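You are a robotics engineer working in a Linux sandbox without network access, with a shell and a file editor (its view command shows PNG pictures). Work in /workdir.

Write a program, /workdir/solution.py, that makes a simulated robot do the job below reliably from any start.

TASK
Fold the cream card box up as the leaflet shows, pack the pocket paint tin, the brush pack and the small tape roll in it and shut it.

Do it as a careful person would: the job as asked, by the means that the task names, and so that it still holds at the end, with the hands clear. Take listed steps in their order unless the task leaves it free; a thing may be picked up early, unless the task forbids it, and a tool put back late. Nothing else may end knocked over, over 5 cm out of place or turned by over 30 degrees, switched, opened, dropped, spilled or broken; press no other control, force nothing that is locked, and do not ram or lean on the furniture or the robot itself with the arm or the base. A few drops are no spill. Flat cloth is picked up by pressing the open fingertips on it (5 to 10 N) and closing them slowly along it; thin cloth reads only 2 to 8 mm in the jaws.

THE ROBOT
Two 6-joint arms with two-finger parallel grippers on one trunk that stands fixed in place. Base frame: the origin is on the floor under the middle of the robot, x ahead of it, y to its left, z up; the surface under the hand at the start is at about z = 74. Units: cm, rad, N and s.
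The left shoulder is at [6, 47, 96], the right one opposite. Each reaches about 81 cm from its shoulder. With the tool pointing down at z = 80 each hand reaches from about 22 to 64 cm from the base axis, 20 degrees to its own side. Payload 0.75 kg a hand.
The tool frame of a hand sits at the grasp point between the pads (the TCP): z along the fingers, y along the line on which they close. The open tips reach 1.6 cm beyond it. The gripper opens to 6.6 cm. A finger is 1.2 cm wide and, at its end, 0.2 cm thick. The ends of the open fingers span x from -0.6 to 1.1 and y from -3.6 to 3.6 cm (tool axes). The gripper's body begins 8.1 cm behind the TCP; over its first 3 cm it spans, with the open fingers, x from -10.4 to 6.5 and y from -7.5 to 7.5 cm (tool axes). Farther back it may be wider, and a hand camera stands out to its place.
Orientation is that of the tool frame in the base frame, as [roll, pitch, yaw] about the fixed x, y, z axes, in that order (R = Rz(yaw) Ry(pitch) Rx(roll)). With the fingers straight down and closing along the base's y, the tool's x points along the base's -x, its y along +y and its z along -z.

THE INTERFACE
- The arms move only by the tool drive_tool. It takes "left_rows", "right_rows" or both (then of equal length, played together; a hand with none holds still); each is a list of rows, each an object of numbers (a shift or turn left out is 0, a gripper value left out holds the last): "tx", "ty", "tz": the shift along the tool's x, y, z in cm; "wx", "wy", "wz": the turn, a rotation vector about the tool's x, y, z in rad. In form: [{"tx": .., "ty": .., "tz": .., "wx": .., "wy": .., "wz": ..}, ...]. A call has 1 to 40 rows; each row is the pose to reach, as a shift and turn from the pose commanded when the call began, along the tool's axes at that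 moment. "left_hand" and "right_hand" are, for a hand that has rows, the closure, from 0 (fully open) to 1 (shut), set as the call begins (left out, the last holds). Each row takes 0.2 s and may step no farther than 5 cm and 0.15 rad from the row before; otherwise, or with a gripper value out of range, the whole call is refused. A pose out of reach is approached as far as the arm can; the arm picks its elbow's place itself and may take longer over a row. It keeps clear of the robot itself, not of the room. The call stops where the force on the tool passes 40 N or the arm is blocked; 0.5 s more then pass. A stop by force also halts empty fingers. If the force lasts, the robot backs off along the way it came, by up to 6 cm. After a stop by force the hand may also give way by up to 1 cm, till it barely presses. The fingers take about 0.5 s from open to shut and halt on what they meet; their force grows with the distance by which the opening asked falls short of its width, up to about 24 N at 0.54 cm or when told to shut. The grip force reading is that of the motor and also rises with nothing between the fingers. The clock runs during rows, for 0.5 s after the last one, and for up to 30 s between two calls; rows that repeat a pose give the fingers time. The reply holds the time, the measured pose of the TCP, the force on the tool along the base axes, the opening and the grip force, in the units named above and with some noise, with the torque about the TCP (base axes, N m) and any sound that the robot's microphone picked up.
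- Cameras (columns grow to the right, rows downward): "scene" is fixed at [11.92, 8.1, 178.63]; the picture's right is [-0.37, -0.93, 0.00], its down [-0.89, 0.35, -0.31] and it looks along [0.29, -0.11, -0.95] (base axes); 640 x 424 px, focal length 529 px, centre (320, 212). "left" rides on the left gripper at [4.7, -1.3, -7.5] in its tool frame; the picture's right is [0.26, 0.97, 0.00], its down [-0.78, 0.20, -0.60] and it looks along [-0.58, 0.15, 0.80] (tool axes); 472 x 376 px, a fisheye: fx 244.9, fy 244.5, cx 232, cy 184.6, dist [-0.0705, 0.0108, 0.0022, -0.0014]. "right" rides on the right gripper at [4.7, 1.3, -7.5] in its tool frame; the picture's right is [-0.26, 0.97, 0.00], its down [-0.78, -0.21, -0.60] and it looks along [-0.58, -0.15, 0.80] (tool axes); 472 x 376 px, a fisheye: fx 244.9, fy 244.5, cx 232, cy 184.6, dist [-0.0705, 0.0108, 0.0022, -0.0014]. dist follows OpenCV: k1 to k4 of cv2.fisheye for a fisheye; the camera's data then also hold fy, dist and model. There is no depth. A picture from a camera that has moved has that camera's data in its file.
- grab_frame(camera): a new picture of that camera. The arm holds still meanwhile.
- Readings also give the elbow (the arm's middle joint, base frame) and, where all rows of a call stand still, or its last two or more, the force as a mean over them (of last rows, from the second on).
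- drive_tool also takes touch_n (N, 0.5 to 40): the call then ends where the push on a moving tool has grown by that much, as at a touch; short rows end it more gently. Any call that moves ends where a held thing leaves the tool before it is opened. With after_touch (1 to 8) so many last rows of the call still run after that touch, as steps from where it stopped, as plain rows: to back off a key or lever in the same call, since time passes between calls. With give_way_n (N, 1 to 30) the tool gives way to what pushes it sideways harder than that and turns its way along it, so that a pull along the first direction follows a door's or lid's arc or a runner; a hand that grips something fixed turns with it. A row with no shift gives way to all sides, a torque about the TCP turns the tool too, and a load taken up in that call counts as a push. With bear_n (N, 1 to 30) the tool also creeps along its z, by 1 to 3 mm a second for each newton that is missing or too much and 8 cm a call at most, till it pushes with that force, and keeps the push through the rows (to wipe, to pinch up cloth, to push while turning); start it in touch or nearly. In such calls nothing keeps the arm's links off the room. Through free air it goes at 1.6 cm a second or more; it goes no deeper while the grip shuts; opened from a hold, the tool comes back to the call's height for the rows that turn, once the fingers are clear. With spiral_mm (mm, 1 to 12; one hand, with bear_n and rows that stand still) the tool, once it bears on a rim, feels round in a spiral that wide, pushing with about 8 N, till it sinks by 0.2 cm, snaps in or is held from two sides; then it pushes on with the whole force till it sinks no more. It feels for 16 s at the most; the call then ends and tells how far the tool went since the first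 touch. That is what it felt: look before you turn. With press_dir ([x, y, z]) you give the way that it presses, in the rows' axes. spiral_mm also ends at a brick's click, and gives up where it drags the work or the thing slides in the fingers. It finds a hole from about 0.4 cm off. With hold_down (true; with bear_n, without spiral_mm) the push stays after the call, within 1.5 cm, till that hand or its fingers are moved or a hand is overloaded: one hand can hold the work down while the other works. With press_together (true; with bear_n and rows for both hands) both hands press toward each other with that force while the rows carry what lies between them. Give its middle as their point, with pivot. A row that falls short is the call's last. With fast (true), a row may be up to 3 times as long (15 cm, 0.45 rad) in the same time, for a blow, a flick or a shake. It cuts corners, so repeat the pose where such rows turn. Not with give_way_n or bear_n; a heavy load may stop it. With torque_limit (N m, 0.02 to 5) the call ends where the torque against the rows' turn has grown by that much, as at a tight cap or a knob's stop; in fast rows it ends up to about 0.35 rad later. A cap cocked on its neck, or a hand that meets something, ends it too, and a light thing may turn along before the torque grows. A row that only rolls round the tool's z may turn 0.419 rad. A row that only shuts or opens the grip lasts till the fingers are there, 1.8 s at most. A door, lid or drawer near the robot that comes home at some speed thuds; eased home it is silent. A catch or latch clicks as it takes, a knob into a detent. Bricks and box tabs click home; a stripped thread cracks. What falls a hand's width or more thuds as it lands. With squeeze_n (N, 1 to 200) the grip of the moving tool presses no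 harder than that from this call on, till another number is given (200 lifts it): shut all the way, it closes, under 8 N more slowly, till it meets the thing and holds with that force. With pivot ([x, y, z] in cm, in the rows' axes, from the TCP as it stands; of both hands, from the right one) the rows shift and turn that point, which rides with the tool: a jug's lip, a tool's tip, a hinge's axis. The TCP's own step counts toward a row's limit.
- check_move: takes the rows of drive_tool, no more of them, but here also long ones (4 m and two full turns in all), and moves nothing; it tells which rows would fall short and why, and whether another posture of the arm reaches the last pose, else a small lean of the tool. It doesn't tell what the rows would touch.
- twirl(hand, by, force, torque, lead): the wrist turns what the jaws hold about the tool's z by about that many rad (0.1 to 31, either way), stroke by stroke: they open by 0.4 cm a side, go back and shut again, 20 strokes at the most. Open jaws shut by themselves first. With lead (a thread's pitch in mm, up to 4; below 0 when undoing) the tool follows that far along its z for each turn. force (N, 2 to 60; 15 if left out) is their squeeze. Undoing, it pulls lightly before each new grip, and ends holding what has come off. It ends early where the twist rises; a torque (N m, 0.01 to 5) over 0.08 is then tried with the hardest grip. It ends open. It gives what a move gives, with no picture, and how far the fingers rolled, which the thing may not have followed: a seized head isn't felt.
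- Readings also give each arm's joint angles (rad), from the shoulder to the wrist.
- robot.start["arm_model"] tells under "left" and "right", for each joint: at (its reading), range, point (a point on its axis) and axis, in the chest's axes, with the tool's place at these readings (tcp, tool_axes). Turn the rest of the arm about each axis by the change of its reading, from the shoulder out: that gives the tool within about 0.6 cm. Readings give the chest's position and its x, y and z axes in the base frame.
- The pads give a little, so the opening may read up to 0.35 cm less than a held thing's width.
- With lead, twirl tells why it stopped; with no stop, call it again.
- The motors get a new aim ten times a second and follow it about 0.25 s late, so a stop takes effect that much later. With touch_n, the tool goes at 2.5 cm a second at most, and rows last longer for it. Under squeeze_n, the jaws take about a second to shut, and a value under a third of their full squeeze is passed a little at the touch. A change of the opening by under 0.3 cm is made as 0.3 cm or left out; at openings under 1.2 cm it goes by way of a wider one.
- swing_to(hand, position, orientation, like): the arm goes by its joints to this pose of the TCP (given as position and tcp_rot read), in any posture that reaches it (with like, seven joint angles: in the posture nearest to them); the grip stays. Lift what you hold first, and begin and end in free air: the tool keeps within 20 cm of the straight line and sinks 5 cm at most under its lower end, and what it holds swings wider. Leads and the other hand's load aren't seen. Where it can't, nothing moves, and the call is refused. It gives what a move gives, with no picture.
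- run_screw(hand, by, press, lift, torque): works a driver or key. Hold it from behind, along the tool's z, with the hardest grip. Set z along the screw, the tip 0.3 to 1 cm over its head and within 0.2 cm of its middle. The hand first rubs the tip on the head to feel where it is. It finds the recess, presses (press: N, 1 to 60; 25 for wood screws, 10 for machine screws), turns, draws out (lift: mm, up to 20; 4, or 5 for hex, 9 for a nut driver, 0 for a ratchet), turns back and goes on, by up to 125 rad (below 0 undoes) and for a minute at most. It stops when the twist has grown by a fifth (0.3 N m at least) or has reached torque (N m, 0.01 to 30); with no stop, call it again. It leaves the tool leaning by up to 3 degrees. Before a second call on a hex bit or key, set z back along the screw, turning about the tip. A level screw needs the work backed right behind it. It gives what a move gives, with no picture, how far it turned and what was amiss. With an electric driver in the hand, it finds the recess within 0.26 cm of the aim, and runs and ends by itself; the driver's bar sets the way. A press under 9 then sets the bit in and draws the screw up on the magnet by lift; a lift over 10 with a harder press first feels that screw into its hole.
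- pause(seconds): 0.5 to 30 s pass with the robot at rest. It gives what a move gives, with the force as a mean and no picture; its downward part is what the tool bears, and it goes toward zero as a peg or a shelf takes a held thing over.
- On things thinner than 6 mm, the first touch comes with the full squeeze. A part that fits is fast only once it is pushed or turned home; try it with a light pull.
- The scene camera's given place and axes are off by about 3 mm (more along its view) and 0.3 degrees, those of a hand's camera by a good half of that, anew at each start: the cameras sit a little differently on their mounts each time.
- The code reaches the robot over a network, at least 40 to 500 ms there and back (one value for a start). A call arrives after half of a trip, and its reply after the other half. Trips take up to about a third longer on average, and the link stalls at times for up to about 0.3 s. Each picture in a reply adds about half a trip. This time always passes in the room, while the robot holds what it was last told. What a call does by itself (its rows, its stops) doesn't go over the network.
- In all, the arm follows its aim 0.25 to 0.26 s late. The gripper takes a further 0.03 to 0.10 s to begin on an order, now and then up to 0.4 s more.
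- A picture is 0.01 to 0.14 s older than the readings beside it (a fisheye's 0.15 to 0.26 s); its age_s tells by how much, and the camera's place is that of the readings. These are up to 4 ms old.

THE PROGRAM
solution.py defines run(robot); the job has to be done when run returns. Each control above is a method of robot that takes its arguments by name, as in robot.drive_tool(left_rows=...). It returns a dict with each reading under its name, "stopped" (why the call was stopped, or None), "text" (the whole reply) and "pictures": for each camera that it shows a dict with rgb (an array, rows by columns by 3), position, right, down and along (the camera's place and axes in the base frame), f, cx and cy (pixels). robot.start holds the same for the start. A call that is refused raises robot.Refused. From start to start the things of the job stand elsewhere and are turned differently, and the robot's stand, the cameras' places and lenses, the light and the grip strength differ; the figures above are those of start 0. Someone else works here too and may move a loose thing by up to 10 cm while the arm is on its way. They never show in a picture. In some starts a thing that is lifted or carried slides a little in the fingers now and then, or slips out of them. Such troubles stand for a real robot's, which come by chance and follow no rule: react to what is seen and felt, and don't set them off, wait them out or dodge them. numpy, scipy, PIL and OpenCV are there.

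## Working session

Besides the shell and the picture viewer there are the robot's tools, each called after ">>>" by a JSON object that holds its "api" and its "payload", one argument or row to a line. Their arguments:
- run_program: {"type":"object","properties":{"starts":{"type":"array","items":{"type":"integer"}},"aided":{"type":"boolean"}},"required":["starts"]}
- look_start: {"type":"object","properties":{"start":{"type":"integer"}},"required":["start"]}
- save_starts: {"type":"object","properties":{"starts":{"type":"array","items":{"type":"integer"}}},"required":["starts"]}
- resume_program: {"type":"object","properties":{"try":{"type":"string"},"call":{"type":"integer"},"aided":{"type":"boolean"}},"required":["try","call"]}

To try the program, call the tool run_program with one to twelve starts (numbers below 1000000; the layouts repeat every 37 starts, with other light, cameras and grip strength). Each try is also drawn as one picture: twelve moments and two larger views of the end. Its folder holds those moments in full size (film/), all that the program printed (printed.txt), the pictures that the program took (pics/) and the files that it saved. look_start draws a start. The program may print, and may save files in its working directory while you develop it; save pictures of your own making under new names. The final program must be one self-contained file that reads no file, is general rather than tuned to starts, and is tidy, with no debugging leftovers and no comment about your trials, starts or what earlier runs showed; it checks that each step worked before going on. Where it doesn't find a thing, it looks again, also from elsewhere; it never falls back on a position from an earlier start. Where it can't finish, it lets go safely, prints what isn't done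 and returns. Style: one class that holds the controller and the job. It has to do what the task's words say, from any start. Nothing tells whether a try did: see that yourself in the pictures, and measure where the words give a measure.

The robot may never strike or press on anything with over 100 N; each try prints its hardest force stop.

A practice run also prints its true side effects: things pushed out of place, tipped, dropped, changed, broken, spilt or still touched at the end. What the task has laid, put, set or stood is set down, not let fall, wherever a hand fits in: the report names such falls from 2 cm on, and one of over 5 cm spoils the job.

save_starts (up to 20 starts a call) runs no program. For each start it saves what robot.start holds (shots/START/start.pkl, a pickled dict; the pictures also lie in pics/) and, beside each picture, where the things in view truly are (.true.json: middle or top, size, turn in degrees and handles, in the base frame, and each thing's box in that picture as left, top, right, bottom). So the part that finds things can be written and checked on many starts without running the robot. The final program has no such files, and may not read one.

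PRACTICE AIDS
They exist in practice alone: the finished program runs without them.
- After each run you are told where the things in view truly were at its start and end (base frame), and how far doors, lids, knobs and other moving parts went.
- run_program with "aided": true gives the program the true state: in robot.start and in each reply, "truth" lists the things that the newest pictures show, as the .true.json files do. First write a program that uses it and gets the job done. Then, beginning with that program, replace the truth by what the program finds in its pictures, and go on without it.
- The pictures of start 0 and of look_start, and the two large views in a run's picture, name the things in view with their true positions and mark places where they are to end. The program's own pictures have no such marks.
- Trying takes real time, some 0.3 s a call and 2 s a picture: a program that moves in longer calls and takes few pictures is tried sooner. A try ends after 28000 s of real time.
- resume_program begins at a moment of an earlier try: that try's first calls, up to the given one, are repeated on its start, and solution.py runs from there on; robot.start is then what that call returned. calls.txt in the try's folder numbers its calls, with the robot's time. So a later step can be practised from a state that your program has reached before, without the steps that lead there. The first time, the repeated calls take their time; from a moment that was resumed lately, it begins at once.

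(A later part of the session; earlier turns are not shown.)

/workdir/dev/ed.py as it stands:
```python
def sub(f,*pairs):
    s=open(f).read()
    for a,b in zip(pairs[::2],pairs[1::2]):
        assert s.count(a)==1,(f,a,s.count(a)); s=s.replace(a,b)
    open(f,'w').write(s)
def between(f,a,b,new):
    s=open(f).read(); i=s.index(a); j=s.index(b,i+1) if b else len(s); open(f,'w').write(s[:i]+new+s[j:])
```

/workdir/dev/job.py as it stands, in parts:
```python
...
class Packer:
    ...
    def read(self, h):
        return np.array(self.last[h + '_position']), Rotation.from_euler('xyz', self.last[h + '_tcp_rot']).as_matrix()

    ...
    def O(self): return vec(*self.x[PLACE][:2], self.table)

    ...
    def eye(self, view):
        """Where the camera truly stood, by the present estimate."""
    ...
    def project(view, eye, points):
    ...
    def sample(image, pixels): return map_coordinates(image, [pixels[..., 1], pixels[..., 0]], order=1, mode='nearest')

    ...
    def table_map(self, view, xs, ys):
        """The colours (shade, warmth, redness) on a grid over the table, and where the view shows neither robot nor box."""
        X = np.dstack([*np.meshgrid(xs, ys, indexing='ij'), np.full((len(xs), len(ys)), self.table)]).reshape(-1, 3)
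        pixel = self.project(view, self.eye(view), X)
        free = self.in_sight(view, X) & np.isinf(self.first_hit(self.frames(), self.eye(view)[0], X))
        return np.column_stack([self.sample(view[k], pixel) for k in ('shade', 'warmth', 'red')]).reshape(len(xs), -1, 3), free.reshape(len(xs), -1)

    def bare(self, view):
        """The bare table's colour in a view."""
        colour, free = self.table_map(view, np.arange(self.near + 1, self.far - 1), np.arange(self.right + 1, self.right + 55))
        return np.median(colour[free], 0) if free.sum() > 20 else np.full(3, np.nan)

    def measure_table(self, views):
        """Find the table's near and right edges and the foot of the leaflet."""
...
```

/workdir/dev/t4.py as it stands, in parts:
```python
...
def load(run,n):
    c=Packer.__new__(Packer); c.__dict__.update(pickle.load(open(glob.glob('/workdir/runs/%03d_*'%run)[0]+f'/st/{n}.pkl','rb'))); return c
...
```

```bash
cd /workdir/dev; cat p4.py; cat t47.py; cat g.sh
```

```text
    # ---- moving things about
    def slide(self, h, path, force=10):
        """Drag what the fingertip presses on through the points of path."""
        R, z = self.goal[h][1], self.goal[h][0][2]
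        way = unit((path[0] - self.goal[h][0]) * vec(1, 1, 0))
        self.shift(h, way * .1, push=(way * .35 - W) * force, rows=2)
        self.move(h, [(vec(*p[:2], z), R) for p in path], step=.7, ease=2, push=(way * .35 - W) * force)
        self.shift(h, 0, push=-force * W, rows=2)

    def presser(self, hands, spots, path, avoid=None):
        """Hand, point and attitude for pressing on one of spots (cost, u, v) and following path(point)."""
        ways = []
        for h in hands:
            options = [(extra + c, [(p, R)], (h, p, R)) for extra, u, v in spots for p in [self.at(u, v, .3)] if min(p[0], path(p)[-1][0]) > self.near + 2
                       for c, R in self.attitudes(h, p)]
            ways += [(cost + 20 * max(0, 1 - self.margin(h, [(x, R) for x in path(p)], 0, avoid)), (h, p, R))
                     for cost, _, (_, p, R) in self.ranked(h, options, 0, keep=40, avoid=avoid, panels=self.standing())]
        self.note('presser', round(min(w[0] for w in ways)))
        return min(ways, key=lambda w: w[0])[1]

    def turn_box(self):
        """Pin one end of the box with the right hand and swing the other round with the left."""
        yaw = np.degrees(self.x[PLACE][2])
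        pins = [(0, 0, -15.5), (4, 0, -10.6)] if self.angle['front'] + abs(self.angle['inner']) < 8 else [(0, 0, -3), (2, 0, 0)]
        _, pin, R = self.presser(['right'], pins, lambda p: [p])
        def path(p): return [pin + turn(W, -a) @ (p - pin) for a in np.linspace(0, yaw * 1.05 + 2.5 * np.sign(yaw), 6)[1:]]
        spots = [(0, u, 10.6) for u in (-11, 11) if self.angle['far'] + self.angle['near'] < 5] + [(3, u, 25) for u in (-6, 0, 6)] + [(10, 0, 10.6)] * (pins[0][2] < -10)
        _, p, S = self.presser(['left'], spots, path, self.balls('right', pin, R, 0))
        self.hold('right', pin, R, 4); self.hold('left', p, S, 11)
        self.slide('left', path(self.goal['left'][0]), 11)
        self.x[PLACE] = *(pin + turn(W, -yaw) @ (self.O - pin))[:2], 0
        self.let_go('left'); self.let_go('right')

    def drag_box(self, to):
        flat = [(0, 0, 10.6), (3, 0, 16), (0, 0, -3), (0, 0, 2)] + [(1, 0, -10.6)] * bool(self.angle['front'] < 5)
        h, p, R = self.presser(HANDS, flat, lambda p: [p + to - self.O])
        self.park(HANDS[h == 'left']); self.hold(h, p, R, 8)
        self.slide(h, [self.goal[h][0] + to - self.O], 8)
        self.x[PLACE][:2] = to[:2]
        self.let_go(h)

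    def lead_box(self, to):
        """Take the finished tray by its double wall, which also sets it square."""
        h = 'right'
        def ends(R):
            p, back = self.at(0, -7.8, 3.1), self.B.T
            return [(p, R), (to + back @ (p - self.O), back @ R)]
        R = self.best(h, [(c, ends(R), R) for c, R in self.squared(self.B[:, 1])], 4)
        self.travel(h, ends(R)[0][0] - 7 * R[:, 2], R, grip=4, squeeze_n=200)
        self.look(h)
        start, end = ends(R)
        self.move(h, [start], step=1.5, ease=2)
        self.grip(h, 0, rows=8, squeeze_n=16)
        if not .5 < self.gap(h) < 1.4: raise InterruptedError('the double wall is not in the fingers')
        self.move(h, [end], step=.8, swing=.02, ease=2, push=-1.5 * W)
        self.grip(h, 4, squeeze_n=200)
        self.shift(h, -6 * end[1][:, 2], step=1.5)
        self.x[PLACE] = *to[:2], 0

    def place_box(self, x, y, slack=1.1):
        """Bring the box to a place on the table, square to its edges."""
        self.place = x, y; to = vec(x, y, self.table)
        def askew(): return abs(np.degrees(self.x[PLACE][2])) > (6 if self.angle['far'] < 5 else 9) * slack**.5
        for _ in range(8):
            if not askew() and np.linalg.norm(to - self.O) < slack: return
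            self.step('moving the box into reach', lambda: self.lead_box(to) if self.firm else self.turn_box() if askew() else self.drag_box(to))
        if np.linalg.norm(to - self.O) > 3: raise RuntimeError('moving the box into reach')

    def relocate(self, work, gap, cost):
        """If there is a free place where the work on the box is much better within reach, bring the box there and begin the step anew."""
        room = self.room_map([footprint(n, p) for n, p in self.items.items() if n not in self.packed])
        Rs, ts = self.frames(); rim = (np.einsum('nij,nj->ni', Rs[EDGES[0]], EDGES[1]) + ts[EDGES[0]])[:, :2]
        best = cost - 16, None
        for x, y in itertools.product(np.arange(max(self.near + 7.5, 34), self.far - 15, 2), np.arange(max(self.right + 5.5, -17) if self.packed else max(self.right + 10, -8), self.right + 43, 2)):
            d = vec(x, y, self.table) - self.O; far = np.linalg.norm(d)
            if far < 1.5 or far > 13 or min(room(rim + d[:2] * t).min() for t in (.3, .6, 1)) < min(1.2, room(rim).min() - .1): continue
            for h in work:
                options = [(c + far, [(p + d, *rest) for p, *rest in poses], None) for c, poses, _ in work[h] if c + far < best[0]
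                           and all(p[2] > self.table + 1.2 or p[0] + d[0] - 3.3 * abs(R[0, 1]) > self.near + 1 for p, R, *_ in poses)]
                best = min([best] + [(c, (x, y)) for c, *_ in self.ranked(h, options, gap)], key=lambda b: b[0])
        self.note('relocate', round(cost), best)
        if best[1]:
            self.place_box(*best[1])
            raise InterruptedError('the box has been brought into reach')

    def box_track(self, places):
        """The outlines that the box's panels cover as it is turned square and dragged through places."""
        pin = self.at(0, -15.5); yaw = np.degrees(self.x[PLACE][2])
        poses = [(pin + turn(W, -a) @ (self.O - pin), yaw - a) for a in np.linspace(0, yaw, 4)]
        for x, y in places: poses += [(p, 0) for p in np.linspace(poses[-1][0], vec(x, y, 0), 8)]
        shapes = [(np.column_stack([p[3], np.zeros(len(p[3]))]) @ R.T + t) for n, p in PANELS.items() for R, t in [self.placed(n)]]
        return [(shape @ turn(W, a).T + p)[:, :2] for p, a in poses for shape in shapes]

    def room_map(self, outlines):
        """A function that tells how far points on the table lie from the outlines."""
        image = np.ones((400, 400), np.uint8)
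        for outline in outlines: cv2.fillPoly(image, [np.int32((outline + [0, 55]) * 4 * 16)], 0, shift=4)
        distance = cv2.distanceTransform(image, cv2.DIST_L2, 5) / 4
        return lambda points: self.sample(distance, (points + [0, 55]) * 4)

    def parking(self, name, items, room, reach, spacing):
        """The nearest pose for a thing, lying along x, that room finds clear and that keeps its distance from the other things."""
        places = np.dstack(np.meshgrid(np.arange(self.near, self.far, .5), np.arange(self.right, self.right + 22, .5))).reshape(-1, 2)
        half = SIZES[name][:2] / 2
        shape = places[:, None] + np.dstack(np.meshgrid(np.linspace(-1, 1, 7), np.linspace(-1, 1, 3))).reshape(-1, 2) * half
        others = self.room_map([footprint(n, p) for n, p in items.items() if n != name])
        fingers = places[:, None] + [[0, half[1] + 1], [0, -half[1] - 1]]
        good = ((room(shape).min(1) > 0) & (others(shape).min(1) > spacing) & (others(fingers).min(1) > 1.8) & (places - half > [self.near + .6, self.right + .6]).all(1)
                & (np.linalg.norm(places - self.arm['right']['point'][1][:2], axis=1) < reach))
        if good.any(): return vec(*min(places[good], key=lambda p: np.linalg.norm(p - items[name][:2]) - min(p[1] - half[1] - self.right, 2)), 0)

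    def plan_room(self, xs):
        """Choose where the box is folded, and the new places of the things that lie in the way."""
        plans = []
        for y in np.arange(min(3, self.right + 37.5), 18):
            pry = [footprint('tape roll', vec(xs[-1], y - 19.5, 0))]
            distance = self.room_map(self.box_track([(x, y) for x in xs]) + pry)
            for order in itertools.permutations(self.items):
                items, moves = dict(self.items), []
                for name in order:
                    outline = footprint(name, items[name])
                    if distance(np.linspace(outline, np.roll(outline, 1, 0), 6)).min() > 1.3: continue
                    items[name] = self.parking(name, items, lambda p: distance(p) - 1.9, 61, 1.3)
                    if items[name] is None: break
                    moves.append((name, items[name]))
                else: plans.append((y * 1.5 + max(y - 7, 0) * 3 + sum(4 + np.linalg.norm((p - self.items[n])[:2]) * .2 for n, p in moves), y, moves))
            if plans and y > min(p[1] for p in plans) + 4: break
        if not plans: raise RuntimeError('there is no room to fold the box')
        return min(plans, key=lambda p: p[0])[1:]

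    def look_down(self, x, y, height):
        R = upright(V); self.travel('right', self.reachable('right', vec(x, y, self.table + height), R), R, grip=6.6); self.wait(.5)
        return self.view('right')

    def find(self, name):
        """Look for a thing, first where it was seen last and then from other places."""
        posts = [(self.near + dx, self.right + dy, 16) for dx, dy in ((6, 9), (22, 8), (34, 4), (12, 22), (26, 20))]
        for i, post in enumerate([None] + posts):
            if post is None and name not in self.items:
                pose = self.spot(self.overview(), name)
                if pose is None: continue
                self.items[name] = pose
            x, y, z = post or (*self.items[name][:2] - [7, 0], 12)
            view = self.look_down(max(x, 22), y, z)
            poses = {n: self.spot(view, n) for n in SIZES}
            self.items.update({n: p for n, p in poses.items() if p is not None})
            if poses[name] is not None: return
        raise RuntimeError(f'the {name} is not to be seen')

    def grasps(self, name, to, rise):
        """(cost, poses, tag) of the ways to take a thing and bring it to a pose."""
        pose, round_ = self.items[name], name == 'tape roll'
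        for spin, tip, cant in itertools.product(range(0, 360, 30) if round_ else (0, 180), (0, 12, -12, 23, -23, 33, -33), (0, 6, -6)):
            G = turn(W, spin) @ lean(U, tip) @ lean(V, cant) @ upright(V)
            for change in range(-120, 121, 30) if round_ else (to[2] - pose[2] + 90) % 180 - 90 + vec(0, 180, -180):
                def poses(G=G, change=change):
                    return [(vec(*(pose + (to - pose) * t)[:2], self.table + .5 + .5 * abs(G[2, 0]) + z), turn(W, pose[2] + change * t) @ G)
                            for t, z in ((0, 0), (0, rise), (.33, rise), (.67, rise), (1, rise), (1, .3 * (rise > 4)))]
                yield abs(tip) * .4 + abs(cant) * 1.5 + abs(change) * .02, poses, (G, change)

    def fetch(self, name):
        """Slide a thing that can't be taken where it lies to a better place."""
        h, p = 'right', vec(*self.items[name][:2], self.table + SIZES[name][2])
        room = self.room_map(self.box_track([])[:len(PANELS)] + [footprint(n, x) for n, x in self.items.items() if n != name])
        outline = footprint(name, self.items[name]); outline = np.linspace(outline, np.roll(outline, 1, 0), 5).reshape(-1, 2)
        def merit(d):
            clear = [room(outline + d[:2] * t).min() for t in np.linspace(0, 1, 8)]
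            if min(clear) < min(clear[0], 1) - .1 or (outline + d[:2] < [self.near + .6, self.right + .6]).any(): return -np.inf
            return min(clear[-1], 3.5) * 3 - max(np.linalg.norm((p + d - self.arm[h]['point'][1])[:2]), 55) - np.linalg.norm(d) * .1
        d = max((heading(a) * r for a in range(0, 360, 15) for r in range(2, 17)), key=merit)
        if np.isinf(merit(d)): raise RuntimeError(f'the {name} is hemmed in')
        R = self.best(h, [(c, [(p, R), (p + d, R)], R) for c, R in self.attitudes(h, p)], 0, panels=self.standing())
        self.travel(h, p - 7 * R[:, 2], R, grip=6.6)
        p = vec(*self.confirm(name)[:2], p[2])
        self.grip(h, 0, rows=1, squeeze_n=200)
        self.press(h, p, 7); self.slide(h, [p + d], 7); self.let_go(h)

    def confirm(self, name):
        self.wait(.5)
        pose, known = self.spot(self.view('right'), name), self.items[name]
        if pose is None: raise InterruptedError(f'the {name} is not under the hand')
        pose[2] = known[2] + (pose[2] - known[2] + 90) % 180 - 90
        self.items[name] = pose
        if np.linalg.norm((pose - known) * [1, 1, .1]) > 1.5: raise InterruptedError(f'the {name} has moved')
        return pose

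    def carry(self, name, to, rise, then=np.zeros(3)):
        """Take a thing, lift it by rise, lower it at to, slide it on by then and let it go."""
        h, width = 'right', SIZES[name][1]
        opening = min(width + 1.9, 6.6)
        cost, poses, (G, change) = self.ranked(h, self.grasps(name, to, rise), width + .8, enough=.6, panels=self.standing(), items=set(self.items) - {name})[0]
        self.note('grasp', name, round(cost), np.round(G[:, 2], 2), round(change))
        if cost > 45: return self.fetch(name)
        (p, R), known = poses[0], self.items[name]
        self.travel(h, p - 7.5 * R[:, 2], R, grip=6.6, squeeze_n=200)
        pose = self.confirm(name)
        p, R = vec(*pose[:2], p[2]), turn(W, pose[2] - known[2]) @ R
        self.move(h, [(p - 3 * R[:, 2], R), (p, R)], step=.9, ease=2, grip=opening)
        self.grip(h, 0, rows=10, squeeze_n=8)
        if abs(self.gap(h) - width + .15) > .6: raise InterruptedError(f'the {name} is not in the fingers')
        self.load = name
        self.shift(h, rise * W, step=1.5)
        self.move(h, poses[2:5], step=2., ease=2)
        if self.gap(h) < width - .8: raise InterruptedError(f'the {name} has slipped')
        self.go(h, poses[5][0] + W * .5, step=1., ease=2)
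        if then.any(): self.shift(h, then, step=.6, ease=2)
        self.shift(h, -.6 * W, step=.25, push=-1. * W)
        self.load = None
        self.grip(h, min(width + .7, 6.6), squeeze_n=200)
        self.shift(h, -8 * self.goal[h][1][:, 2], step=1.5)
        self.items[name] = vec(*(to + then)[:2], to[2])

    def make_room(self, xs):
        """Put aside what lies in the box's way; gives the y at which it is to be folded."""
        for _ in range(9):
            y, moves = self.plan_room(xs)
            self.note('room', y, moves)
            if not moves: return y
            try: self.carry(*moves[0], 2.4)
            except InterruptedError as why: self.back_off(why)
            self.find(moves[0][0])
        raise RuntimeError('making room for the box')

    def lies_packed(self, name):
        x, y, yaw = self.items[name]; u, v = ((footprint(name, self.items[name]) - self.O[:2]) @ self.B[:2, :2]).T
        return np.abs(u).max() < 7.2 and v.min() > -6.5 and v.max() < 8

    def pack(self, name):
        def put():
            u, v, yaw, short = BERTHS[name]
            self.carry(name, vec(*self.at(u, v - short)[:2], yaw + np.degrees(self.x[PLACE][2])), 6, self.B[:, 1] * short)
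        self.find(name)
        self.attempt(f'packing the {name}', lambda: self.lies_packed(name), put, 6, lambda: (self.survey(), self.find(name)))
        self.packed.append(name)

"""leaflet's end: old and new measure against the truth"""
import glob,pickle,sys
from dv import *
class Q(Packer):
    def note(s,*a): s.said=a
res=[]
for d in sorted(sum([glob.glob(f'../runs/{r}_start*') for r in sys.argv[1:]],[])):
    L=open(d+'/log.txt').read().split('\n'); n=0
    for l in L:
        if l.startswith('#') and l[1].isdigit(): n=int(l[1:].split()[0])
        if l.startswith('    table'): break
    else: continue
    t=pickle.load(open(f'{d}/st/{n}.pkl','rb')); c=Q.__new__(Q); c.__dict__.update(t)
    fs=[f for f in sorted(glob.glob(d+'/v*.pkl')) if int(f.split('/v')[-1][:3])<=n][-5:]
    views=[]
    for f in fs:
        v=pickle.load(open(f,'rb'))[0]; w=c.view(v['name'],v); w['robot']=v['robot']; views.append(w)
    c.near,c.far,c.right=c.O[0]-12,c.O[0]+14,c.O[1]-29
    for _ in range(2): c.measure_table(views)
    b=t['true']['box leaflet']; e=b['centre'][1]-21
    print(d[8:],l[10:].strip(),c.said[1],'true end %.1f err %.1f'%(e,c.said[1][3]-e),'far %.1f'%(c.said[1][1+1]-b['centre'][0]),'<<<' if abs(c.said[1][3]-e)>2.5 else '')
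g () 
{ 
    sed 's/\.0\b//g' ../runs/${RUN:-061}_start$1/log.txt | awk -v a=$2 -v b=$3 '/^#[0-9]/{n=substr($1,2)+0} n>=a&&n<=b' | grep -v '^ *trim\|^ *see' | sed 's/ B=[^ ]*//; s/wait | *$/w/' | grep -v '^#[0-9]* w$' | cut -c1-${4:-120}
}
```

```bash
cd /workdir/dev; cat p6.py; cat p2.py
```

```text
    # ---- the job
    def look(self, h, *names):
        """Check the box's place, and the named panels, from where the hand stands."""
        self.wait(.5)
        before = self.O
        if self.take_in(self.view(h), names, (.35, .35, .02)) is False and not self.mishaps or np.linalg.norm(self.O - before) > 2:
            raise InterruptedError('the box is not where it was')

    def upper_first(self): return sorted(HANDS, key=lambda h: self.goal[h][0][2], reverse=True)

    def overview(self):
        for h in self.upper_first(): self.park(h)
        self.wait(.5)
        return self.view('scene')

    def vantage(self, target, hands=HANDS):
        """A picture from over a point."""
        target = vec(*target[:2], self.table + 2)
        def options(h):
            return [(c + 8 * abs(R[:, 0] @ self.B[:, 1]), [(target + R @ (TIP - self.mount[h][0] - vec(-7.5, 0, 32)), R)], h) for c, R in self.attitudes(h, target, (0, 12, 24))]
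        _, poses, h = min((self.ranked(h, options(h), 6.6)[0] for h in hands), key=lambda o: o[0])
        for k in self.upper_first():
            if k != h or self.mishaps: self.park(k)
        if h in self.astray: self.gauge(h)
        self.travel(h, *poses[0], grip=6.6, squeeze_n=200); self.wait(.5)
        self.watcher = h
        return self.view(h)

    def survey(self, *names):
        """Find where the box lies and how far the named panels are bent, from one place after another till a picture shows it all."""
        found = False
        for aside in (0, 4, -5, 8, -1):
            target = np.mean([self.panel_block(n)[0] for n in names or ['base']], 0) * .75 + self.at(0, 4) * .25 + self.B[:, 1] * aside
            view = self.vantage(target, [HANDS[aside < 0]] if aside else HANDS)
            if self.take_in(view, names, (.9, .9, .05)) or self.take_in(view, names, (.9, .9, .05), True):
                found = True
                if all(view['agreed'][[name in lineage(n) for n in PANELS]].sum() > 3 for name in names): return
            elif not found: self.take_in(self.overview(), (), (.9, .9, .05), True)
        if not found: raise RuntimeError('the box is not to be seen')

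    def back_off(self, why):
        """Set down what is held, open the jaws and draw both hands back, the one that holds the card down last."""
        self.note('BACK OFF', why)
        load, self.load = self.load, None
        self.mishaps += 1
        with suppress(InterruptedError):
            if load and self.gap('right') > 1: self.go('right', vec(*self.goal['right'][0][:2], self.table + 1), step=.5, touch_n=12)
        for h in sorted(HANDS, key=self.gap, reverse=True):
            if self.goal[h][0][2] > self.table + 16: continue
            with suppress(InterruptedError): self.shift(h, .3 * W, grip=6.6 * (self.gap(h) > .15), rows=6, squeeze_n=200)
            with suppress(InterruptedError): self.shift(h, -3 * self.goal[h][1][:, 2] + 4 * W, step=1.)

    def step(self, what, act, check=None):
        self.note('==', what)
        try:
            act(); self.mishaps = 0
        except InterruptedError as why: self.back_off(why)
        for _ in range(3):
            try: return (check or self.survey)()
            except InterruptedError as why: self.back_off(why)
        raise RuntimeError(what)

    def attempt(self, what, done, act, tries=4, check=None):
        """Act and look until a step is done."""
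        for _ in range(tries):
            if done(): return
            self.place_box(*self.place, 2.2)
            self.step(what, act, check)
        if not done(): raise RuntimeError(what)

    def crease(self, name, fold, over, least):
        """Bend a panel over by more each time, until it stays at the least angle."""
        def act():
            nonlocal over
            if self.angle[name] > .6 * least: over = min(over + (least + 4 - self.angle[name]), 176)
            fold(name, over)
        self.attempt(f'folding the {name} panel', lambda: self.angle[name] > least, act, check=lambda: self.survey(*[PANELS[name][0]] * name.endswith(' ear'), name))

    def find_blank(self):
        middle = np.mean([self.robot.start[h + '_position'][1] for h in HANDS]) + 15
        for y in (middle, middle - 14, middle + 14):
            self.x[PLACE] = 42, y, 0
            self.park(HANDS[bool(y < middle)])
            views = [self.overview(), *map(self.view, HANDS)]
            if any(self.search(view, np.arange(-180, 180, 3)) for view in views): return
        raise RuntimeError('the box is not to be seen')

    def begin(self):
        """Find the blank, and learn from looking at it how the arms and their cameras truly stand."""
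        self.find_blank()
        for h in HANDS:
            if not any(self.calibrate(h) or self.find_blank() for _ in range(3)): raise RuntimeError(f'the {h} camera does not show the box')
        self.doubt(slice(SLACK.start), 0)

    def get_bearings(self):
        self.near, self.far, self.right = self.O[0] - 12, self.O[0] + 14, self.O[1] - 29
        views = [self.look_down(x, self.O[1] - dy, 18) for x, dy in ((40, 30), (24, 24))] + [self.overview(), *map(self.view, HANDS)]
        for _ in range(2): self.measure_table(views)
        for view in views[::-1]:
            poses = {n: self.spot(view, n) for n in SIZES}
            self.items.update({n: p for n, p in poses.items() if p is not None})
        for name in SIZES:
            if name not in self.items: self.find(name)
        self.out, self.home, self.low = max(self.near + 16.8, 40.3), max(self.near + 7.5, 36), max(self.near + 10, 38)

    def fold_walls(self):
        y = self.make_room((self.low, self.out, self.home))
        self.survey()
        for side, x in (('far', self.low), ('near', self.out)):
            self.place_box(x, y)
            self.crease(side, self.fold_side, 157, 88)

    def fold_ears(self):
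        y = self.O[1]
        self.place_box(self.home, y)
        for name in HINGES:
            if name.endswith(' ear'): self.crease(name, self.fold_ear, *((148, 66) if 'front' in name else (167, 88.5)))
        self.place_box(self.low, y)

    def fold_front(self):
        def rolled(): return self.angle['front'] > 82 and self.angle['rim'] + self.angle['inner'] > 168
        def roll():
            if not rolled(): self.heard = ''
            self.raise_front() if self.angle['front'] < 35 else self.roll_in()
        def check(): self.survey(*['front'] * (not self.firm))
        self.attempt('raising the front wall', lambda: self.angle['front'] > 35, self.raise_front, 5, check)
        for side in () if rolled() else ('near', 'far'):
            self.bend(**{side: min(self.angle[side], 79)})
            self.attempt(f'righting the {side} side', lambda: self.angle[side] > 85, lambda: self.right_side(side), 3, lambda: self.survey(side))
        self.attempt('rolling the front wall in', lambda: self.firm, roll, 6, check)

    def pack_all(self):
        for name in SIZES: self.find(name)
        clear = [y + 11.8 for name, pose in self.items.items() for x, y in footprint(name, pose) if abs(x - self.low) < 13]
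        self.place_box(self.low, min(max(self.right + 10.5, -7, *clear), self.O[1]))
        for name in SIZES: self.pack(name)

    def fold_lid(self):
        y = max(self.right + 5.5, -17)
        wings = {'near wing': max(self.near + 15.6, 39.5), 'far wing': self.home}
        for _ in range(3):
            for name, x in wings.items():
                if self.angle[name] <= 89: self.place_box(x, y)
                self.crease(name, self.fold_wing, 162, 89)
            self.crease('flap', self.fold_flap, 114, 52)
            self.place_box(self.low, max(self.right + 9.5, -7))
            self.survey(*wings)
            if all(self.angle[name] > 89 for name in wings): return

    def shut_lid(self):
        def bent(): return self.angle['back'] + self.angle['lid']
        def act():
            self.shut, propped = False, bent() < 155
            try:
                if propped: self.raise_lid('left', 'right')
                self.tuck('right')
            except InterruptedError:
                if self.angle['back'] > 48 and self.angle['lid'] < 70: self.bend(back=46, lid=rest_angle(self.angle['lid']), flap=62)
                raise
            if propped: self.shift('left', 3 * W + 5 * self.B[:, 1])
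            self.shift('right', 7 * W); self.wait(5)
        self.attempt('shutting the lid', lambda: self.shut and bent() > 160, act, 5, lambda: self.survey('back'))

    def work(self, *stages):
        """Do the stages in turn; one that is cut short is taken up again from what has been reached."""
        stages = stages or (self.begin, self.get_bearings, self.fold_walls, self.fold_ears, self.fold_front, self.pack_all, self.fold_lid, self.shut_lid)
        for i, stage in enumerate(stages):
            self.note('#####', stage.__name__)
            for left in (3, 2, 1, 0):
                try:
                    stage()
                    break
                except (InterruptedError, RuntimeError, self.robot.Refused) as why:
                    self.back_off(why)
                    if left < 3 * isinstance(why, RuntimeError) or not left: return self.finish(why, stages[i:])
        self.finish()

    def finish(self, why=None, undone=()):
        for h in self.upper_first():
            with suppress(InterruptedError, self.robot.Refused): self.park(h)
        print(f'Given up ({why}). Not done: ' + ', '.join(s.__name__.replace('_', ' ') for s in undone) if undone else 'The box is folded, packed and shut.')
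class Packer:
    def __init__(self, robot):
        self.robot = robot
        self.last = dict(robot.start)
        self.arm = {}
        for h in HANDS:
            m = robot.start['arm_model'][h]
            used = [i for i, r in enumerate(m['range']) if r[1] > r[0]]
            axes = np.array(m['axis'])[used]
            chest = np.array(robot.start['chest position'])
            self.arm[h] = dict(used=used, at=np.array(m['at'])[used], range=np.array(m['range'])[used],
                               point=np.array(m['point'])[used] + chest, axis=axes / np.linalg.norm(axes, axis=1)[:, None],
                               tcp=np.array(m['tcp']) + chest, R=Rotation.from_matrix(np.array(m['tool_axes']).T).as_matrix())
        self.x = np.zeros(FOLDS.stop)
        self.P = np.diag(np.r_[[.02, .02, .02, .04, .04, .04] * 2, [.15, .15, .25, .004, .004, .004] * 2, .3, .3, .6, [.006] * 3, np.zeros(9 + len(HINGES))] ** 2)
        self.mount = {}
        for h in HANDS:
            (p, R), (eye, axes) = self.read(h), self.given(robot.start['pictures'][h])
            self.mount[h] = R.T @ (eye - p), R.T @ axes
        self.aim = {h: (self.read(h)[0], upright(V)) for h in HANDS}
        self.bias, self.trims = {h: np.zeros(6) for h in HANDS}, {h: 0 for h in HANDS}
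        self.goal = {h: self.tip(h) for h in HANDS}
        self.way = {h: np.zeros(6) for h in HANDS}
        self.push = {h: np.zeros(3) for h in HANDS}
        self.table, self.near, self.dice, self.mishaps, self.firm, self.shut, self.watcher = 74., 0., np.random.default_rng(0), 0, False, False, None
        self.blocks, self.items, self.packed, self.load, self.heard, self.astray, self.norm = [], {}, [], None, '', set(), {}

    # ---- arm model
    def fk(self, h, q):
        a = self.arm[h]; R = np.eye(3); t = np.zeros(3); points = []; axes = []
        for point, axis, dq in zip(a['point'], a['axis'], q - a['at']):
            points.append(R @ point + t); axes.append(R @ axis)
            step = turn(axis, np.degrees(dq)); t = t + R @ (point - step @ point); R = R @ step
        p = R @ a['tcp'] + t
        return p, R @ a['R'], np.vstack([np.cross(axes, p - np.array(points)).T, np.array(axes).T])

    def posture(self, h, p, R):
        """Joint angles for a TCP pose in closed form, and the reach that is left (cm)."""
        a = self.arm[h]; shoulder, elbow, wrist = a['point'][[1, 2, 4]]
        upper, fore = np.linalg.norm(elbow - shoulder), np.linalg.norm(wrist - elbow)
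        def angles(w, R):
            d = w - shoulder; r = min(np.linalg.norm(d), upper + fore - .3)
            waist = np.arctan2(d[1], d[0]); out = heading(np.degrees(waist)); across = np.cross(W, out)
            rise = np.arctan2(d[2], np.hypot(d[0], d[1])) + np.arccos(np.clip((upper**2 + r * r - fore**2) / (2 * upper * r), -1, 1))
            bend = np.arccos(np.clip((r * r - upper**2 - fore**2) / (2 * upper * fore), -1, 1))
            f = out * np.cos(rise - bend) + W * np.sin(rise - bend); pitch = unit(np.cross(f, R[:, 2]))
            return (vec(waist, -rise, bend, np.arctan2(np.cross(across, pitch) @ f, across @ pitch), np.arccos(np.clip(f @ R[:, 2], -1, 1)),
                        np.arctan2(np.cross(pitch, R[:, 1]) @ R[:, 2], pitch @ R[:, 1])), np.array([W, across, across, f, pitch, R[:, 2]]))
        w = p + R @ a['R'].T @ (wrist - a['tcp'])
        home, axes = angles(wrist, a['R'])
        return a['at'] + (angles(w, R)[0] - home) * np.sign((axes * a['axis']).sum(1)), upper + fore - np.linalg.norm(w - shoulder)

    def ik(self, h, p, R):
        q, spare = self.posture(h, p, R)
        for _ in range(2 if spare > .5 else 0):
            p1, R1, J = self.fk(h, q)
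            q = q + np.linalg.solve(J.T @ J + 1e-4 * np.eye(6), J.T @ np.r_[p - p1, log_rot(R @ R1.T)])
        return q

    def read(self, h):
        return np.array(self.last[h + '_position']), Rotation.from_euler('xyz', self.last[h + '_tcp_rot']).as_matrix()

    def joints(self, h): return self.ik(h, *self.read(h)) + self.x[JOINTS[h]]

    def tip(self, h):
        p, R, _ = self.fk(h, self.joints(h))
        return p + R @ TIP, R

    def gap(self, h): return self.last[h + '_finger_gap']

    # ---- motion
    def call(self, name, **args):
        reply = getattr(self.robot, name)(**args)
        self.last.update(reply); self.heard += reply['text'].partition('heard')[2]
        return reply

    @staticmethod
    def between(a, b, n):
        w = log_rot(a[1].T @ b[1])
        return [(a[0] + (b[0] - a[0]) * i / n, a[1] @ exp_rot(w * i / n)) for i in range(1, n + 1)]

    @staticmethod
    def steps(a, b, shift, angle):
        return int(max(np.linalg.norm(b[0] - a[0]) / shift, np.linalg.norm(log_rot(a[1].T @ b[1])) / angle) - 1e-6) + 1

    def lead(self, h, q, way, force):
        """How far the joints' aim has to lie ahead of q for friction, weight and the force that the hand is to exert."""
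        J = self.fk(h, q)[2]; stretch = np.hypot(*J[:2, 0]) / 10 - 5.2
        return way * (PLAY + vec(0, .002, 0, 0, 0, 0) * stretch) + self.bias[h] - vec(0, .005, 0, 0, 0, 0) * stretch + J[:3].T @ force / 100 / STIFFNESS

    def trim(self, h):
        """Learn the joints' standing error from a slow move that ended in free air."""
        q = self.joints(h); self.trims[h] += 1
        error = self.ik(h, *self.aim[h]) + self.x[JOINTS[h]] - q - self.lead(h, q, self.way[h], np.zeros(3))
        self.note('trim', h, np.round(error * 1e3), np.round(self.bias[h] * 1e3))
        self.bias[h] += np.clip(error / min(self.trims[h], 4), -.03 / self.trims[h] - .002, .03 / self.trims[h] + .002)

    def move(self, h, poses, step=3., swing=.12, push=None, rows=1, grip=None, ease=0, **options):
        """Lead the fingertips through poses, allowing for the joints' play and for the push wanted at the end."""
        path = [self.goal[h]]
        for pose in poses:
            if pose is not poses[-1] and self.steps(path[-1], pose, .05, .003) == 1: continue
            path += self.between(path[-1], pose, max(rows, self.steps(path[-1], pose, step, swing)))
        for _ in range(ease): path.insert(-1, self.between(path[-2], path[-1], 2)[0])
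        qs = [self.ik(h, p - R @ TIP, R) for p, R in path]
        if push is None: qs[0] = self.joints(h)
        force = np.zeros(3) if push is None else push
        way, mark, aims = self.way[h].copy(), qs[0].copy(), [self.aim[h]]
        for i, q in enumerate(qs):
            ahead = qs[min(i + 1, len(qs) - 1)]
            moved = np.abs(ahead - mark) > vec(1, 1, 1.5, 3, 3, 5) * 1e-3
            way[moved] = np.sign(ahead - mark)[moved]; mark[moved] = ahead[moved]
            f = self.push[h] + (force - self.push[h]) * i / (len(qs) - 1)
            aim = self.fk(h, q - self.x[JOINTS[h]] + self.lead(h, q, way, f))[:2]
            aims += self.between(aims[-1], aim, self.steps(aims[-1], aim, 4.8, .145))
        self.way[h], self.push[h], self.goal[h] = way, force, path[-1]
        if grip is not None: options[h + '_hand'] = float(np.clip(1 - grip / 6.6, 0, 1))
        for i in range(1, len(aims), 40):
            p0, R0 = self.aim[h]
            table = [dict(zip(('tx', 'ty', 'tz', 'wx', 'wy', 'wz'), map(float, np.r_[R0.T @ (p - p0), log_rot(R0.T @ R)]))) for p, R in aims[i:i + 40]]
            self.aim[h] = aims[i:i + 40][-1]
            reply = self.call('drive_tool', **{h + '_rows': table}, **options); stopped = reply['stopped']
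            if 'out of reach' in reply['text']: self.astray.add(h)
            if stopped:
                self.astray.update(HANDS)
                other = HANDS[h == 'left']; kept = self.goal[other], self.push[other]
                for k in HANDS: self.aim[k], self.goal[k], self.way[k], self.push[k] = self.read(k), self.tip(k), np.zeros(6), np.zeros(3)
                if self.load or 'held thing' not in stopped: raise InterruptedError(stopped)
                self.move(other, [kept[0]], push=kept[1])
                return self.move(h, path[min(np.argmin([self.steps(self.goal[h], pose, .01, .001) for pose in path]) + 1, len(path) - 1):], step, swing, push, **options)
            if 'out of reach' in reply['text'] and np.linalg.norm(self.read(h)[0] - self.aim[h][0]) > 5:
                self.aim[h], self.goal[h] = self.read(h), self.tip(h)
                raise InterruptedError('the arm falls short')

    def go(self, h, p, R=None, **options):
        return self.move(h, [(p, self.goal[h][1] if R is None else R)], **options)

    def shift(self, h, d, **options): return self.go(h, self.goal[h][0] + d, **options)

    def grip(self, h, gap, rows=4, **options):
        push = self.push[h] if self.push[h].any() else None
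        return self.shift(h, 0, grip=gap, rows=rows, push=push, **options)

    def travel(self, h, p, R, height=9., **options):
        """Back out along the fingers to a height over the table, swing across clear of the other hand, and go in along the fingers."""
        watcher, self.watcher = self.watcher, None
        if watcher not in (h, None): self.park(watcher)
        p0, R0 = self.goal[h]
        routes = []
        for extra, aside, early in itertools.product((0, 6, 12), (0, 9, 18), (1, .4, 2.5)):
            a, b = (self.reachable(h, self.lifted(x, r, height + extra), r) for x, r in ((p0, R0), (p, R)))
            routes.append((extra + aside * .8 + 2 * (early != 1), lambda a=a, b=b, aside=aside, early=early: self.route(h, a, R0, b, R, aside, early), None))
        other = self.hand_balls(HANDS[h == 'left'])
        score, poses, _ = self.ranked(h, routes, max(self.gap(h), options.get('grip', 0)), enough=1., avoid=other, panels=self.standing())[0]
        if score > 12: self.note('travel', h, round(score))
        if p0[2] < self.table + 6 and options.get('grip', 0) > self.gap(h) + 1: self.move(h, [poses.pop(0)])
        self.move(h, poses + [(p, R)], step=4., swing=.14, ease=3, **options)
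        if np.linalg.norm(self.tip(h)[0] - p) > 1.2: self.shift(h, 0, rows=2)

    def route(self, h, a, Ra, b, Rb, aside, early):
        qa, qb = self.ik(h, a - Ra @ TIP, Ra), self.ik(h, b - Rb @ TIP, Rb)
        n = int(max((np.linalg.norm(b - a) + 2 * aside) / 4, np.abs(qb - qa).max() / .2)) + 1
        poses = [(a, Ra)]
        for t in np.arange(1, n) / n:
            R = self.fk(h, qa + (qb - qa) * t**early)[1]
            poses.append((self.reachable(h, a + (b - a) * t + self.toward(h, b) * aside * np.sin(np.pi * t), R), R))
        return poses + [(b, Rb)]

    def park(self, h):
        """Out of the other hand's way, on the hand's own side."""
        s = 1 if h == 'left' else -1
        places = [(d, [(vec(30, np.clip(self.O[1] + 4 + s * (29 + d), -40, 46), self.table + 17), upright(heading(90 - s * 58)))], None) for d in (0, 6, 12, 18, 24)]
        p, R = self.ranked(h, places, 6.6, enough=1., avoid=self.hand_balls(HANDS[h == 'left']))[0][1][0]
        if h == self.watcher: self.watcher = None
        if h in self.astray: self.gauge(h)
        if np.linalg.norm(p - self.goal[h][0]) > 3: self.travel(h, p, R)
        if self.gap(h) < 6: self.grip(h, 6.6, rows=2, squeeze_n=200)

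    def gauge(self, h):
        """A stop shifts the commanded pose; the same approach to the same pose as before the first stop tells by how much."""
        s = 1 if h == 'left' else -1
        p, R = vec(30, 4 + s * 30, self.table + 20), upright(heading(90 - s * 58))
        start, turned, _ = self.fk(h, self.ik(h, p - R @ TIP, R) - .07)
        self.travel(h, start + turned @ TIP, turned)
        self.go(h, p, R, rows=5, ease=2); self.wait(.5)
        (p, R), (aim, axes) = self.read(h), self.aim[h]
        change = np.r_[p - aim, log_rot(R @ axes.T)]; change -= self.norm.setdefault(h, change.copy())
        self.note('gauge', h, change * [1, 1, 1, 57, 57, 57])
        self.aim[h] = aim + change[:3], exp_rot(change[3:]) @ axes
        self.astray.discard(h)

    def reachable(self, h, p, R):
        short = 2.3 - self.posture(h, p - R @ TIP, R)[1]
        return p + max(short, 0) * unit((self.arm[h]['point'][1] - p + 21 * R[:, 2]) * vec(1, 1, 0))

    # ---- room
    def elbow(self, h, wrist):
        shoulder, elbow, end = self.arm[h]['point'][[1, 2, 4]]
        upper, fore, r = np.linalg.norm([elbow - shoulder, end - elbow, wrist - shoulder], axis=1)
        d = (wrist - shoulder) / r; along = min((upper**2 + r * r - fore**2) / (2 * r), upper)
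        return shoulder + d * along + unit(W - d * d[2]) * np.sqrt(max(upper**2 - along**2, 0))

    def balls(self, h, p, R, gap):
        """Balls (x, y, z, radius) that fill the fingers, the hand's body and the forearm."""
        b = np.vstack([FINGER + [0, gap / 2, 0, 0], (FINGER + [0, gap / 2, 0, 0]) * [1, -1, 1, 1], BODY])
        wrist = p - 21.6 * R[:, 2]; forearm = wrist + np.outer((.16, .33, .5, .7), self.elbow(h, wrist) - wrist)
        return np.column_stack([np.vstack([p + (b[:, :3] - TIP) @ R.T, forearm]), np.r_[b[:, 3], [6.3] * 4]])

    def arm_balls(self, h):
        p, R = self.goal[h]; wrist = p - 21.6 * R[:, 2]; elbow = self.elbow(h, wrist)
        return np.column_stack([np.vstack([np.linspace(wrist, elbow, 9), np.linspace(elbow, self.arm[h]['point'][1], 7)]), np.full(16, 5.)])

    def hand_balls(self, h): return self.balls(h, *self.goal[h], self.gap(h))

    def lifted(self, p, R, height=9.): return p + R[:, 2] * max(self.table + height - p[2], 0) / min(R[2, 2], -.6)

    def swept(self, h, poses, gap):
        """The room that a hand takes in poses, and over the first and the last of them."""
        ends = [(self.lifted(p, R), R, *rest) for p, R, *rest in (poses[0], poses[-1])]
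        return np.vstack([self.balls(h, *(*pose, gap)[:3]) for pose in poses + ends])

    def margin(self, h, poses, gap, avoid=None, panels=(), items=()):
        """The least room (cm) that the poses leave: to the end of reach, joint stops, furniture, panels and the balls avoid."""
        least = 9.
        low, high = self.arm[h]['range'].T
        before = None
        for p, R, *_ in poses:
            q, spare = self.posture(h, p - R @ TIP, R)
            least = min(least, spare - 1.2, 10 * (min((q - low).min(), (high - q).min(), q[4] - .25) - .05))
            if before is not None and np.abs(q - before).max() > 2.5: return -9.
            before = q
        if least < -3: return least
        b = np.stack([self.balls(h, *(*pose, gap)[:3]) for pose in poses])
        least = min(least, (b[:, 10:, 2] - b[:, 10:, 3]).min() - self.table, (b[:, [4, 9], 2] - 2.3).min() - self.table + 1)
        b = b.reshape(-1, 4)
        for centre, axes, half in self.blocks + [self.panel_block(n) for n in panels] + [self.item_block(n) for n in items]:
            d = np.abs((b[:, :3] - centre) @ axes) - half
            least = min(least, (np.linalg.norm(np.maximum(d, 0), axis=1) + np.minimum(d.max(1), 0) - b[:, 3]).min() + (.5 if half[2] < .2 else 0))
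        if avoid is not None:
            least = min(least, (np.linalg.norm(b[:, None, :3] - avoid[:, :3], axis=2) - b[:, None, 3] - avoid[:, 3]).min())
        return least

    def ranked(self, h, options, gap, keep=1, enough=1.5, **room):
        """options are (cost, poses, tag); gives the best as (cost with a penalty for lack of room, poses, tag)."""
        best = []
        for cost, poses, tag in sorted(options, key=lambda o: o[0]):
            if len(best) == keep and cost > best[-1][0]: break
            if callable(poses): poses = poses()
            m = self.margin(h, poses, gap, **room)
            best = sorted(best + [(cost + 15 * max(0, enough - m) + 60 * max(0, -m), poses, tag)], key=lambda o: o[0])[:keep]
        return best

    def toward(self, h, p): return unit((self.arm[h]['point'][1] - p) * vec(1, 1, 0))

    def attitudes(self, h, p, leans=(0, 12, 24, 34, 44)):
        """(cost, R) of the ways a shut hand may stand over a point."""
        home = self.toward(h, p)
        for deg in leans:
            for side in (0, 30, -30, 60, -60, 90, -90) if deg else (0,):
                for roll in (0, 45, -45, 90, -90, 135, -135):
                    yield deg * .6 + abs(side) * .06 + abs(roll) * .05, lean(turn(W, side) @ home, deg) @ upright(turn(W, roll - 90) @ home)

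    def standing(self, *but): return [n for n in PANELS if n not in but and self.panel_block(n)[0][2] > self.table + .6]

    def team(self, work, gap, spots, retreat=(0,)):
        """work: {hand: options}; spots(tag): (cost, u, v) where the other hand may hold the card down, with room to draw back by retreat.
        Gives both hands' parts."""
        best, panels = None, self.standing()
        options = sorted([(*o, h) for h in work for o in self.ranked(h, work[h], gap, keep=6)], key=lambda o: o[0])
        def whim(): return self.dice.random() * 7 * self.mishaps
        if options[0][0] > 36: self.relocate(work, gap, options[0][0])
        for cost, poses, tag, h in options:
            if best and cost + 10 > best[0]: break
            other = HANDS[h == 'left']
            holds = [(c + extra + whim(), [(self.at(u, v, .3) - d * R[:, 2], R) for d in retreat], (u, v)) for extra, u, v in spots(tag)
                     if self.at(u, v)[0] > self.near + 2 for c, R in self.attitudes(other, self.at(u, v))]
            c, hold, spot = self.ranked(other, holds, 0, avoid=self.swept(h, poses, gap), panels=panels)[0]
            c += whim()
            if not best or cost + c < best[0]: best = cost + c, h, tag, other, hold[0], cost, spot
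        self.note('team', best[1], round(best[5]), round(best[0] - best[5]), best[6], 'lean', np.round(self.B.T @ -best[4][1][:, 2], 2))
        return best[1:5]

    def press(self, h, p, force):
        """Lower the shut fingers from just above p until they push on it."""
        R = self.goal[h][1]; p = p + W * (.5 * abs(R[2, 0]) + .2 * abs(R[2, 1]))
        self.go(h, p + W * 2, grip=0, squeeze_n=200, rows=3)
        self.go(h, p + W * .8, step=.6)
        self.go(h, p, step=.3, push=-3 * W)
        self.shift(h, 0, push=-force * W, rows=3)
        if self.tip(h)[0][2] > p[2] + 1: raise InterruptedError('the hand has met something else')

    def hover(self, h, p, R):
        """Come near a point of the box, see that it still lies there, and shut the fingers."""
        self.travel(h, p - R[:, 2] * 7.5, R, grip=4)
        self.look(h)
        self.grip(h, 0, rows=1, squeeze_n=200)

    def hold(self, h, p, R, force=20):
        spot = self.B.T @ (p - self.O)
        self.hover(h, p, R)
        self.press(h, self.at(*spot), force)

    def settle(self, h, d, **options):
        """A slow move through free air that ends at rest."""
        self.shift(h, d, step=.4, ease=2, **options); self.trim(h)

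    def let_go(self, h):
        self.shift(h, 1. * W, step=.3)

    def note(self, *a): pass
```

```bash
cd /workdir/dev; python3 - <<'E'
from ed import sub
sub('t47.py',"b=t['true']['box leaflet']; e=","b=t['true'].get('box leaflet')\n    if b is None:\n        for f in sorted(glob.glob(d+'/st/*.pkl'))[:40]:\n            b=pickle.load(open(f,'rb'))['true'].get('box leaflet')\n            if b: break\n    if b is None: print(d,'no leaflet');continue\n    e=")
E
time python3 t47.py 073 066
```

```text
066_start11 [ 21.2 -26.8  61.2  -4.8] [ 21.2 -26.8  61.6  -5.2] true end -4.8 err -0.4 far -8.1 
066_start14 [ 21.2 -27.2  60.4 -12.4] [ 21.2 -27.2  60.4 -12.4] true end -11.5 err -0.9 far -8.5 
066_start15 [ 25.6 -21.6  66.4  -3.2] [ 25.6 -21.6  66.4  -3.2] true end -3.3 err 0.1 far -8.2 
066_start17 [ 21.2 -27.2  60.  -11.6] [ 21.2 -27.2  59.6 -11.6] true end -10.7 err -0.9 far -9.0 
066_start18 [ 24.8 -32.   64.8 -17.6] [ 24.8 -32.   64.8 -17.6] true end -18.6 err 1.0 far -9.1 
066_start19 [ 30.4 -32.   70.  -15.6] [ 30.4 -32.   70.  -15.6] true end -16.1 err 0.5 far -8.5 
066_start3 [ 20.8 -21.6  59.6 -16.4] [ 20.8 -21.6  59.6 -16.4] true end -8.4 err -8.0 far -8.6 <<<
066_start43 [ 25.2 -27.2  65.6 -11.6] [ 25.2 -27.2  65.6 -11.6] true end -11.5 err -0.1 far -9.0 
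066_start49 [ 20.4 -37.6  60.8 -24. ] [ 20.4 -37.6  60.8 -24. ] true end -23.2 err -0.8 far -9.0 
066_start9 [ 24.8 -22.   63.2  -5.2] [ 24.8 -22.   63.2  -5.2] true end -5.6 err 0.4 far -9.3 
073_start3 [ 20.8 -21.6  60.  -16.4] [ 20.8 -21.6  59.6 -16.4] true end -8.4 err -8.0 far -8.6 <<<
073_start37 [ 20.4 -27.2  60.  -10.8] [ 20.  -27.2  60.  -10.8] true end -10.1 err -0.7 far -9.2 
073_start39 [ 21.2 -26.8  61.2  -7.2] [ 21.2 -26.8  60.8  -7.2] true end -7.3 err 0.1 far -9.1 
073_start41 [ 20.8 -27.2  60.  -22.4] [ 20.8 -27.2  60.  -22.8] true end -8.1 err -14.7 far -8.7 <<<
073_start42 [ 25.2 -22.   64.8  -6.4] [ 25.2 -22.   64.8  -6. ] true end -6.5 err 0.5 far -9.1 
073_start44 [ 20.8 -17.2  61.2  -2. ] [ 20.8 -17.2  60.8  -2. ] true end -1.4 err -0.6 far -8.8 
073_start45 [ 20.8 -27.2  60.  -13.2] [ 20.8 -27.2  60.  -13.2] true end -13.1 err -0.1 far -9.1 
073_start47 [ 29.6 -22.4  70.   -7.2] [ 29.6 -22.4  69.6  -7.2] true end -6.5 err -0.7 far -9.3 
073_start50 [ 20.4 -36.8  59.2 -32.4] [ 20.4 -36.8  58.8 -32.4] true end -20.8 err -11.6 far -9.8 <<<
073_start53 [ 21.2 -32.   60.  -15.2] [ 21.2 -32.   60.  -15.6] true end -15.1 err -0.5 far -8.9 
073_start55 [ 25.2 -32.   65.2 -17.6] [ 25.2 -32.   64.8 -17.6] true end -18.6 err 1.0 far -9.1 
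073_start56 [ 30.  -32.   69.6 -15.2] [ 30.  -32.   69.6 -15.2] true end -16.1 err 0.9 far -8.9 
real	0m22.015s
user	0m37.081s
sys	0m5.930s
```

```bash
cd /workdir/dev; cat > t48.py <<'E'
import glob,pickle,sys
from dv import *
from job import *
class Q(Packer):
    def note(s,*a): s.said=a
ims=[]
for d in sys.argv[1:]:
    d='../runs/'+d
    L=open(d+'/log.txt').read().split('\n'); n=0
    for l in L:
        if l.startswith('#') and l[1].isdigit(): n=int(l[1:].split()[0])
        if l.startswith('    table'): break
    t=pickle.load(open(f'{d}/st/{n}.pkl','rb')); c=Q.__new__(Q); c.__dict__.update(t)
    fs=[f for f in sorted(glob.glob(d+'/v*.pkl')) if int(f.split('/v')[-1][:3])<=n][-5:]
    views=[]
    for f in fs:
        v=pickle.load(open(f,'rb'))[0]; w=c.view(v['name'],v); w['robot']=v['robot']; views.append(w)
    c.near,c.far,c.right=c.O[0]-12,c.O[0]+14,c.O[1]-29
    for _ in range(2): c.measure_table(views)
    xs, ys = np.arange(6, 90, .4), np.arange(-60, 50, .4)
    row=[];votes=0
    for view in views:
        colour, free = c.table_map(view, xs, ys); shade, warmth, _ = np.moveaxis(colour - c.bare(view), 2, 0)
        votes = votes + free * np.isfinite(shade) * np.where((np.abs(warmth) < .11) & (shade > -.65) & (shade < .27), 1., -1.)
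        X = np.dstack([*np.meshgrid(xs, ys, indexing='ij'), np.full((len(xs), len(ys)), c.table)]).reshape(-1, 3)
        px=c.project(view,c.eye(view),X)
        rgb=np.dstack([c.sample(np.float32(view['rgb'][...,k]),px).reshape(len(xs),-1) for k in range(3)])*(0.3+.7*free[...,None])
        row.append(rgb[::-1,::-1])
    row=row[:3]+[np.dstack([128+votes*30]*3)[::-1,::-1]]
    ims.append(np.hstack(row))
cv2.imwrite('/tmp/a.png',np.uint8(np.clip(np.vstack(ims),0,255))[...,::-1])
E
python3 t48.py 073_start3 073_start41 073_start50 073_start47
```

```text
(no output)
```

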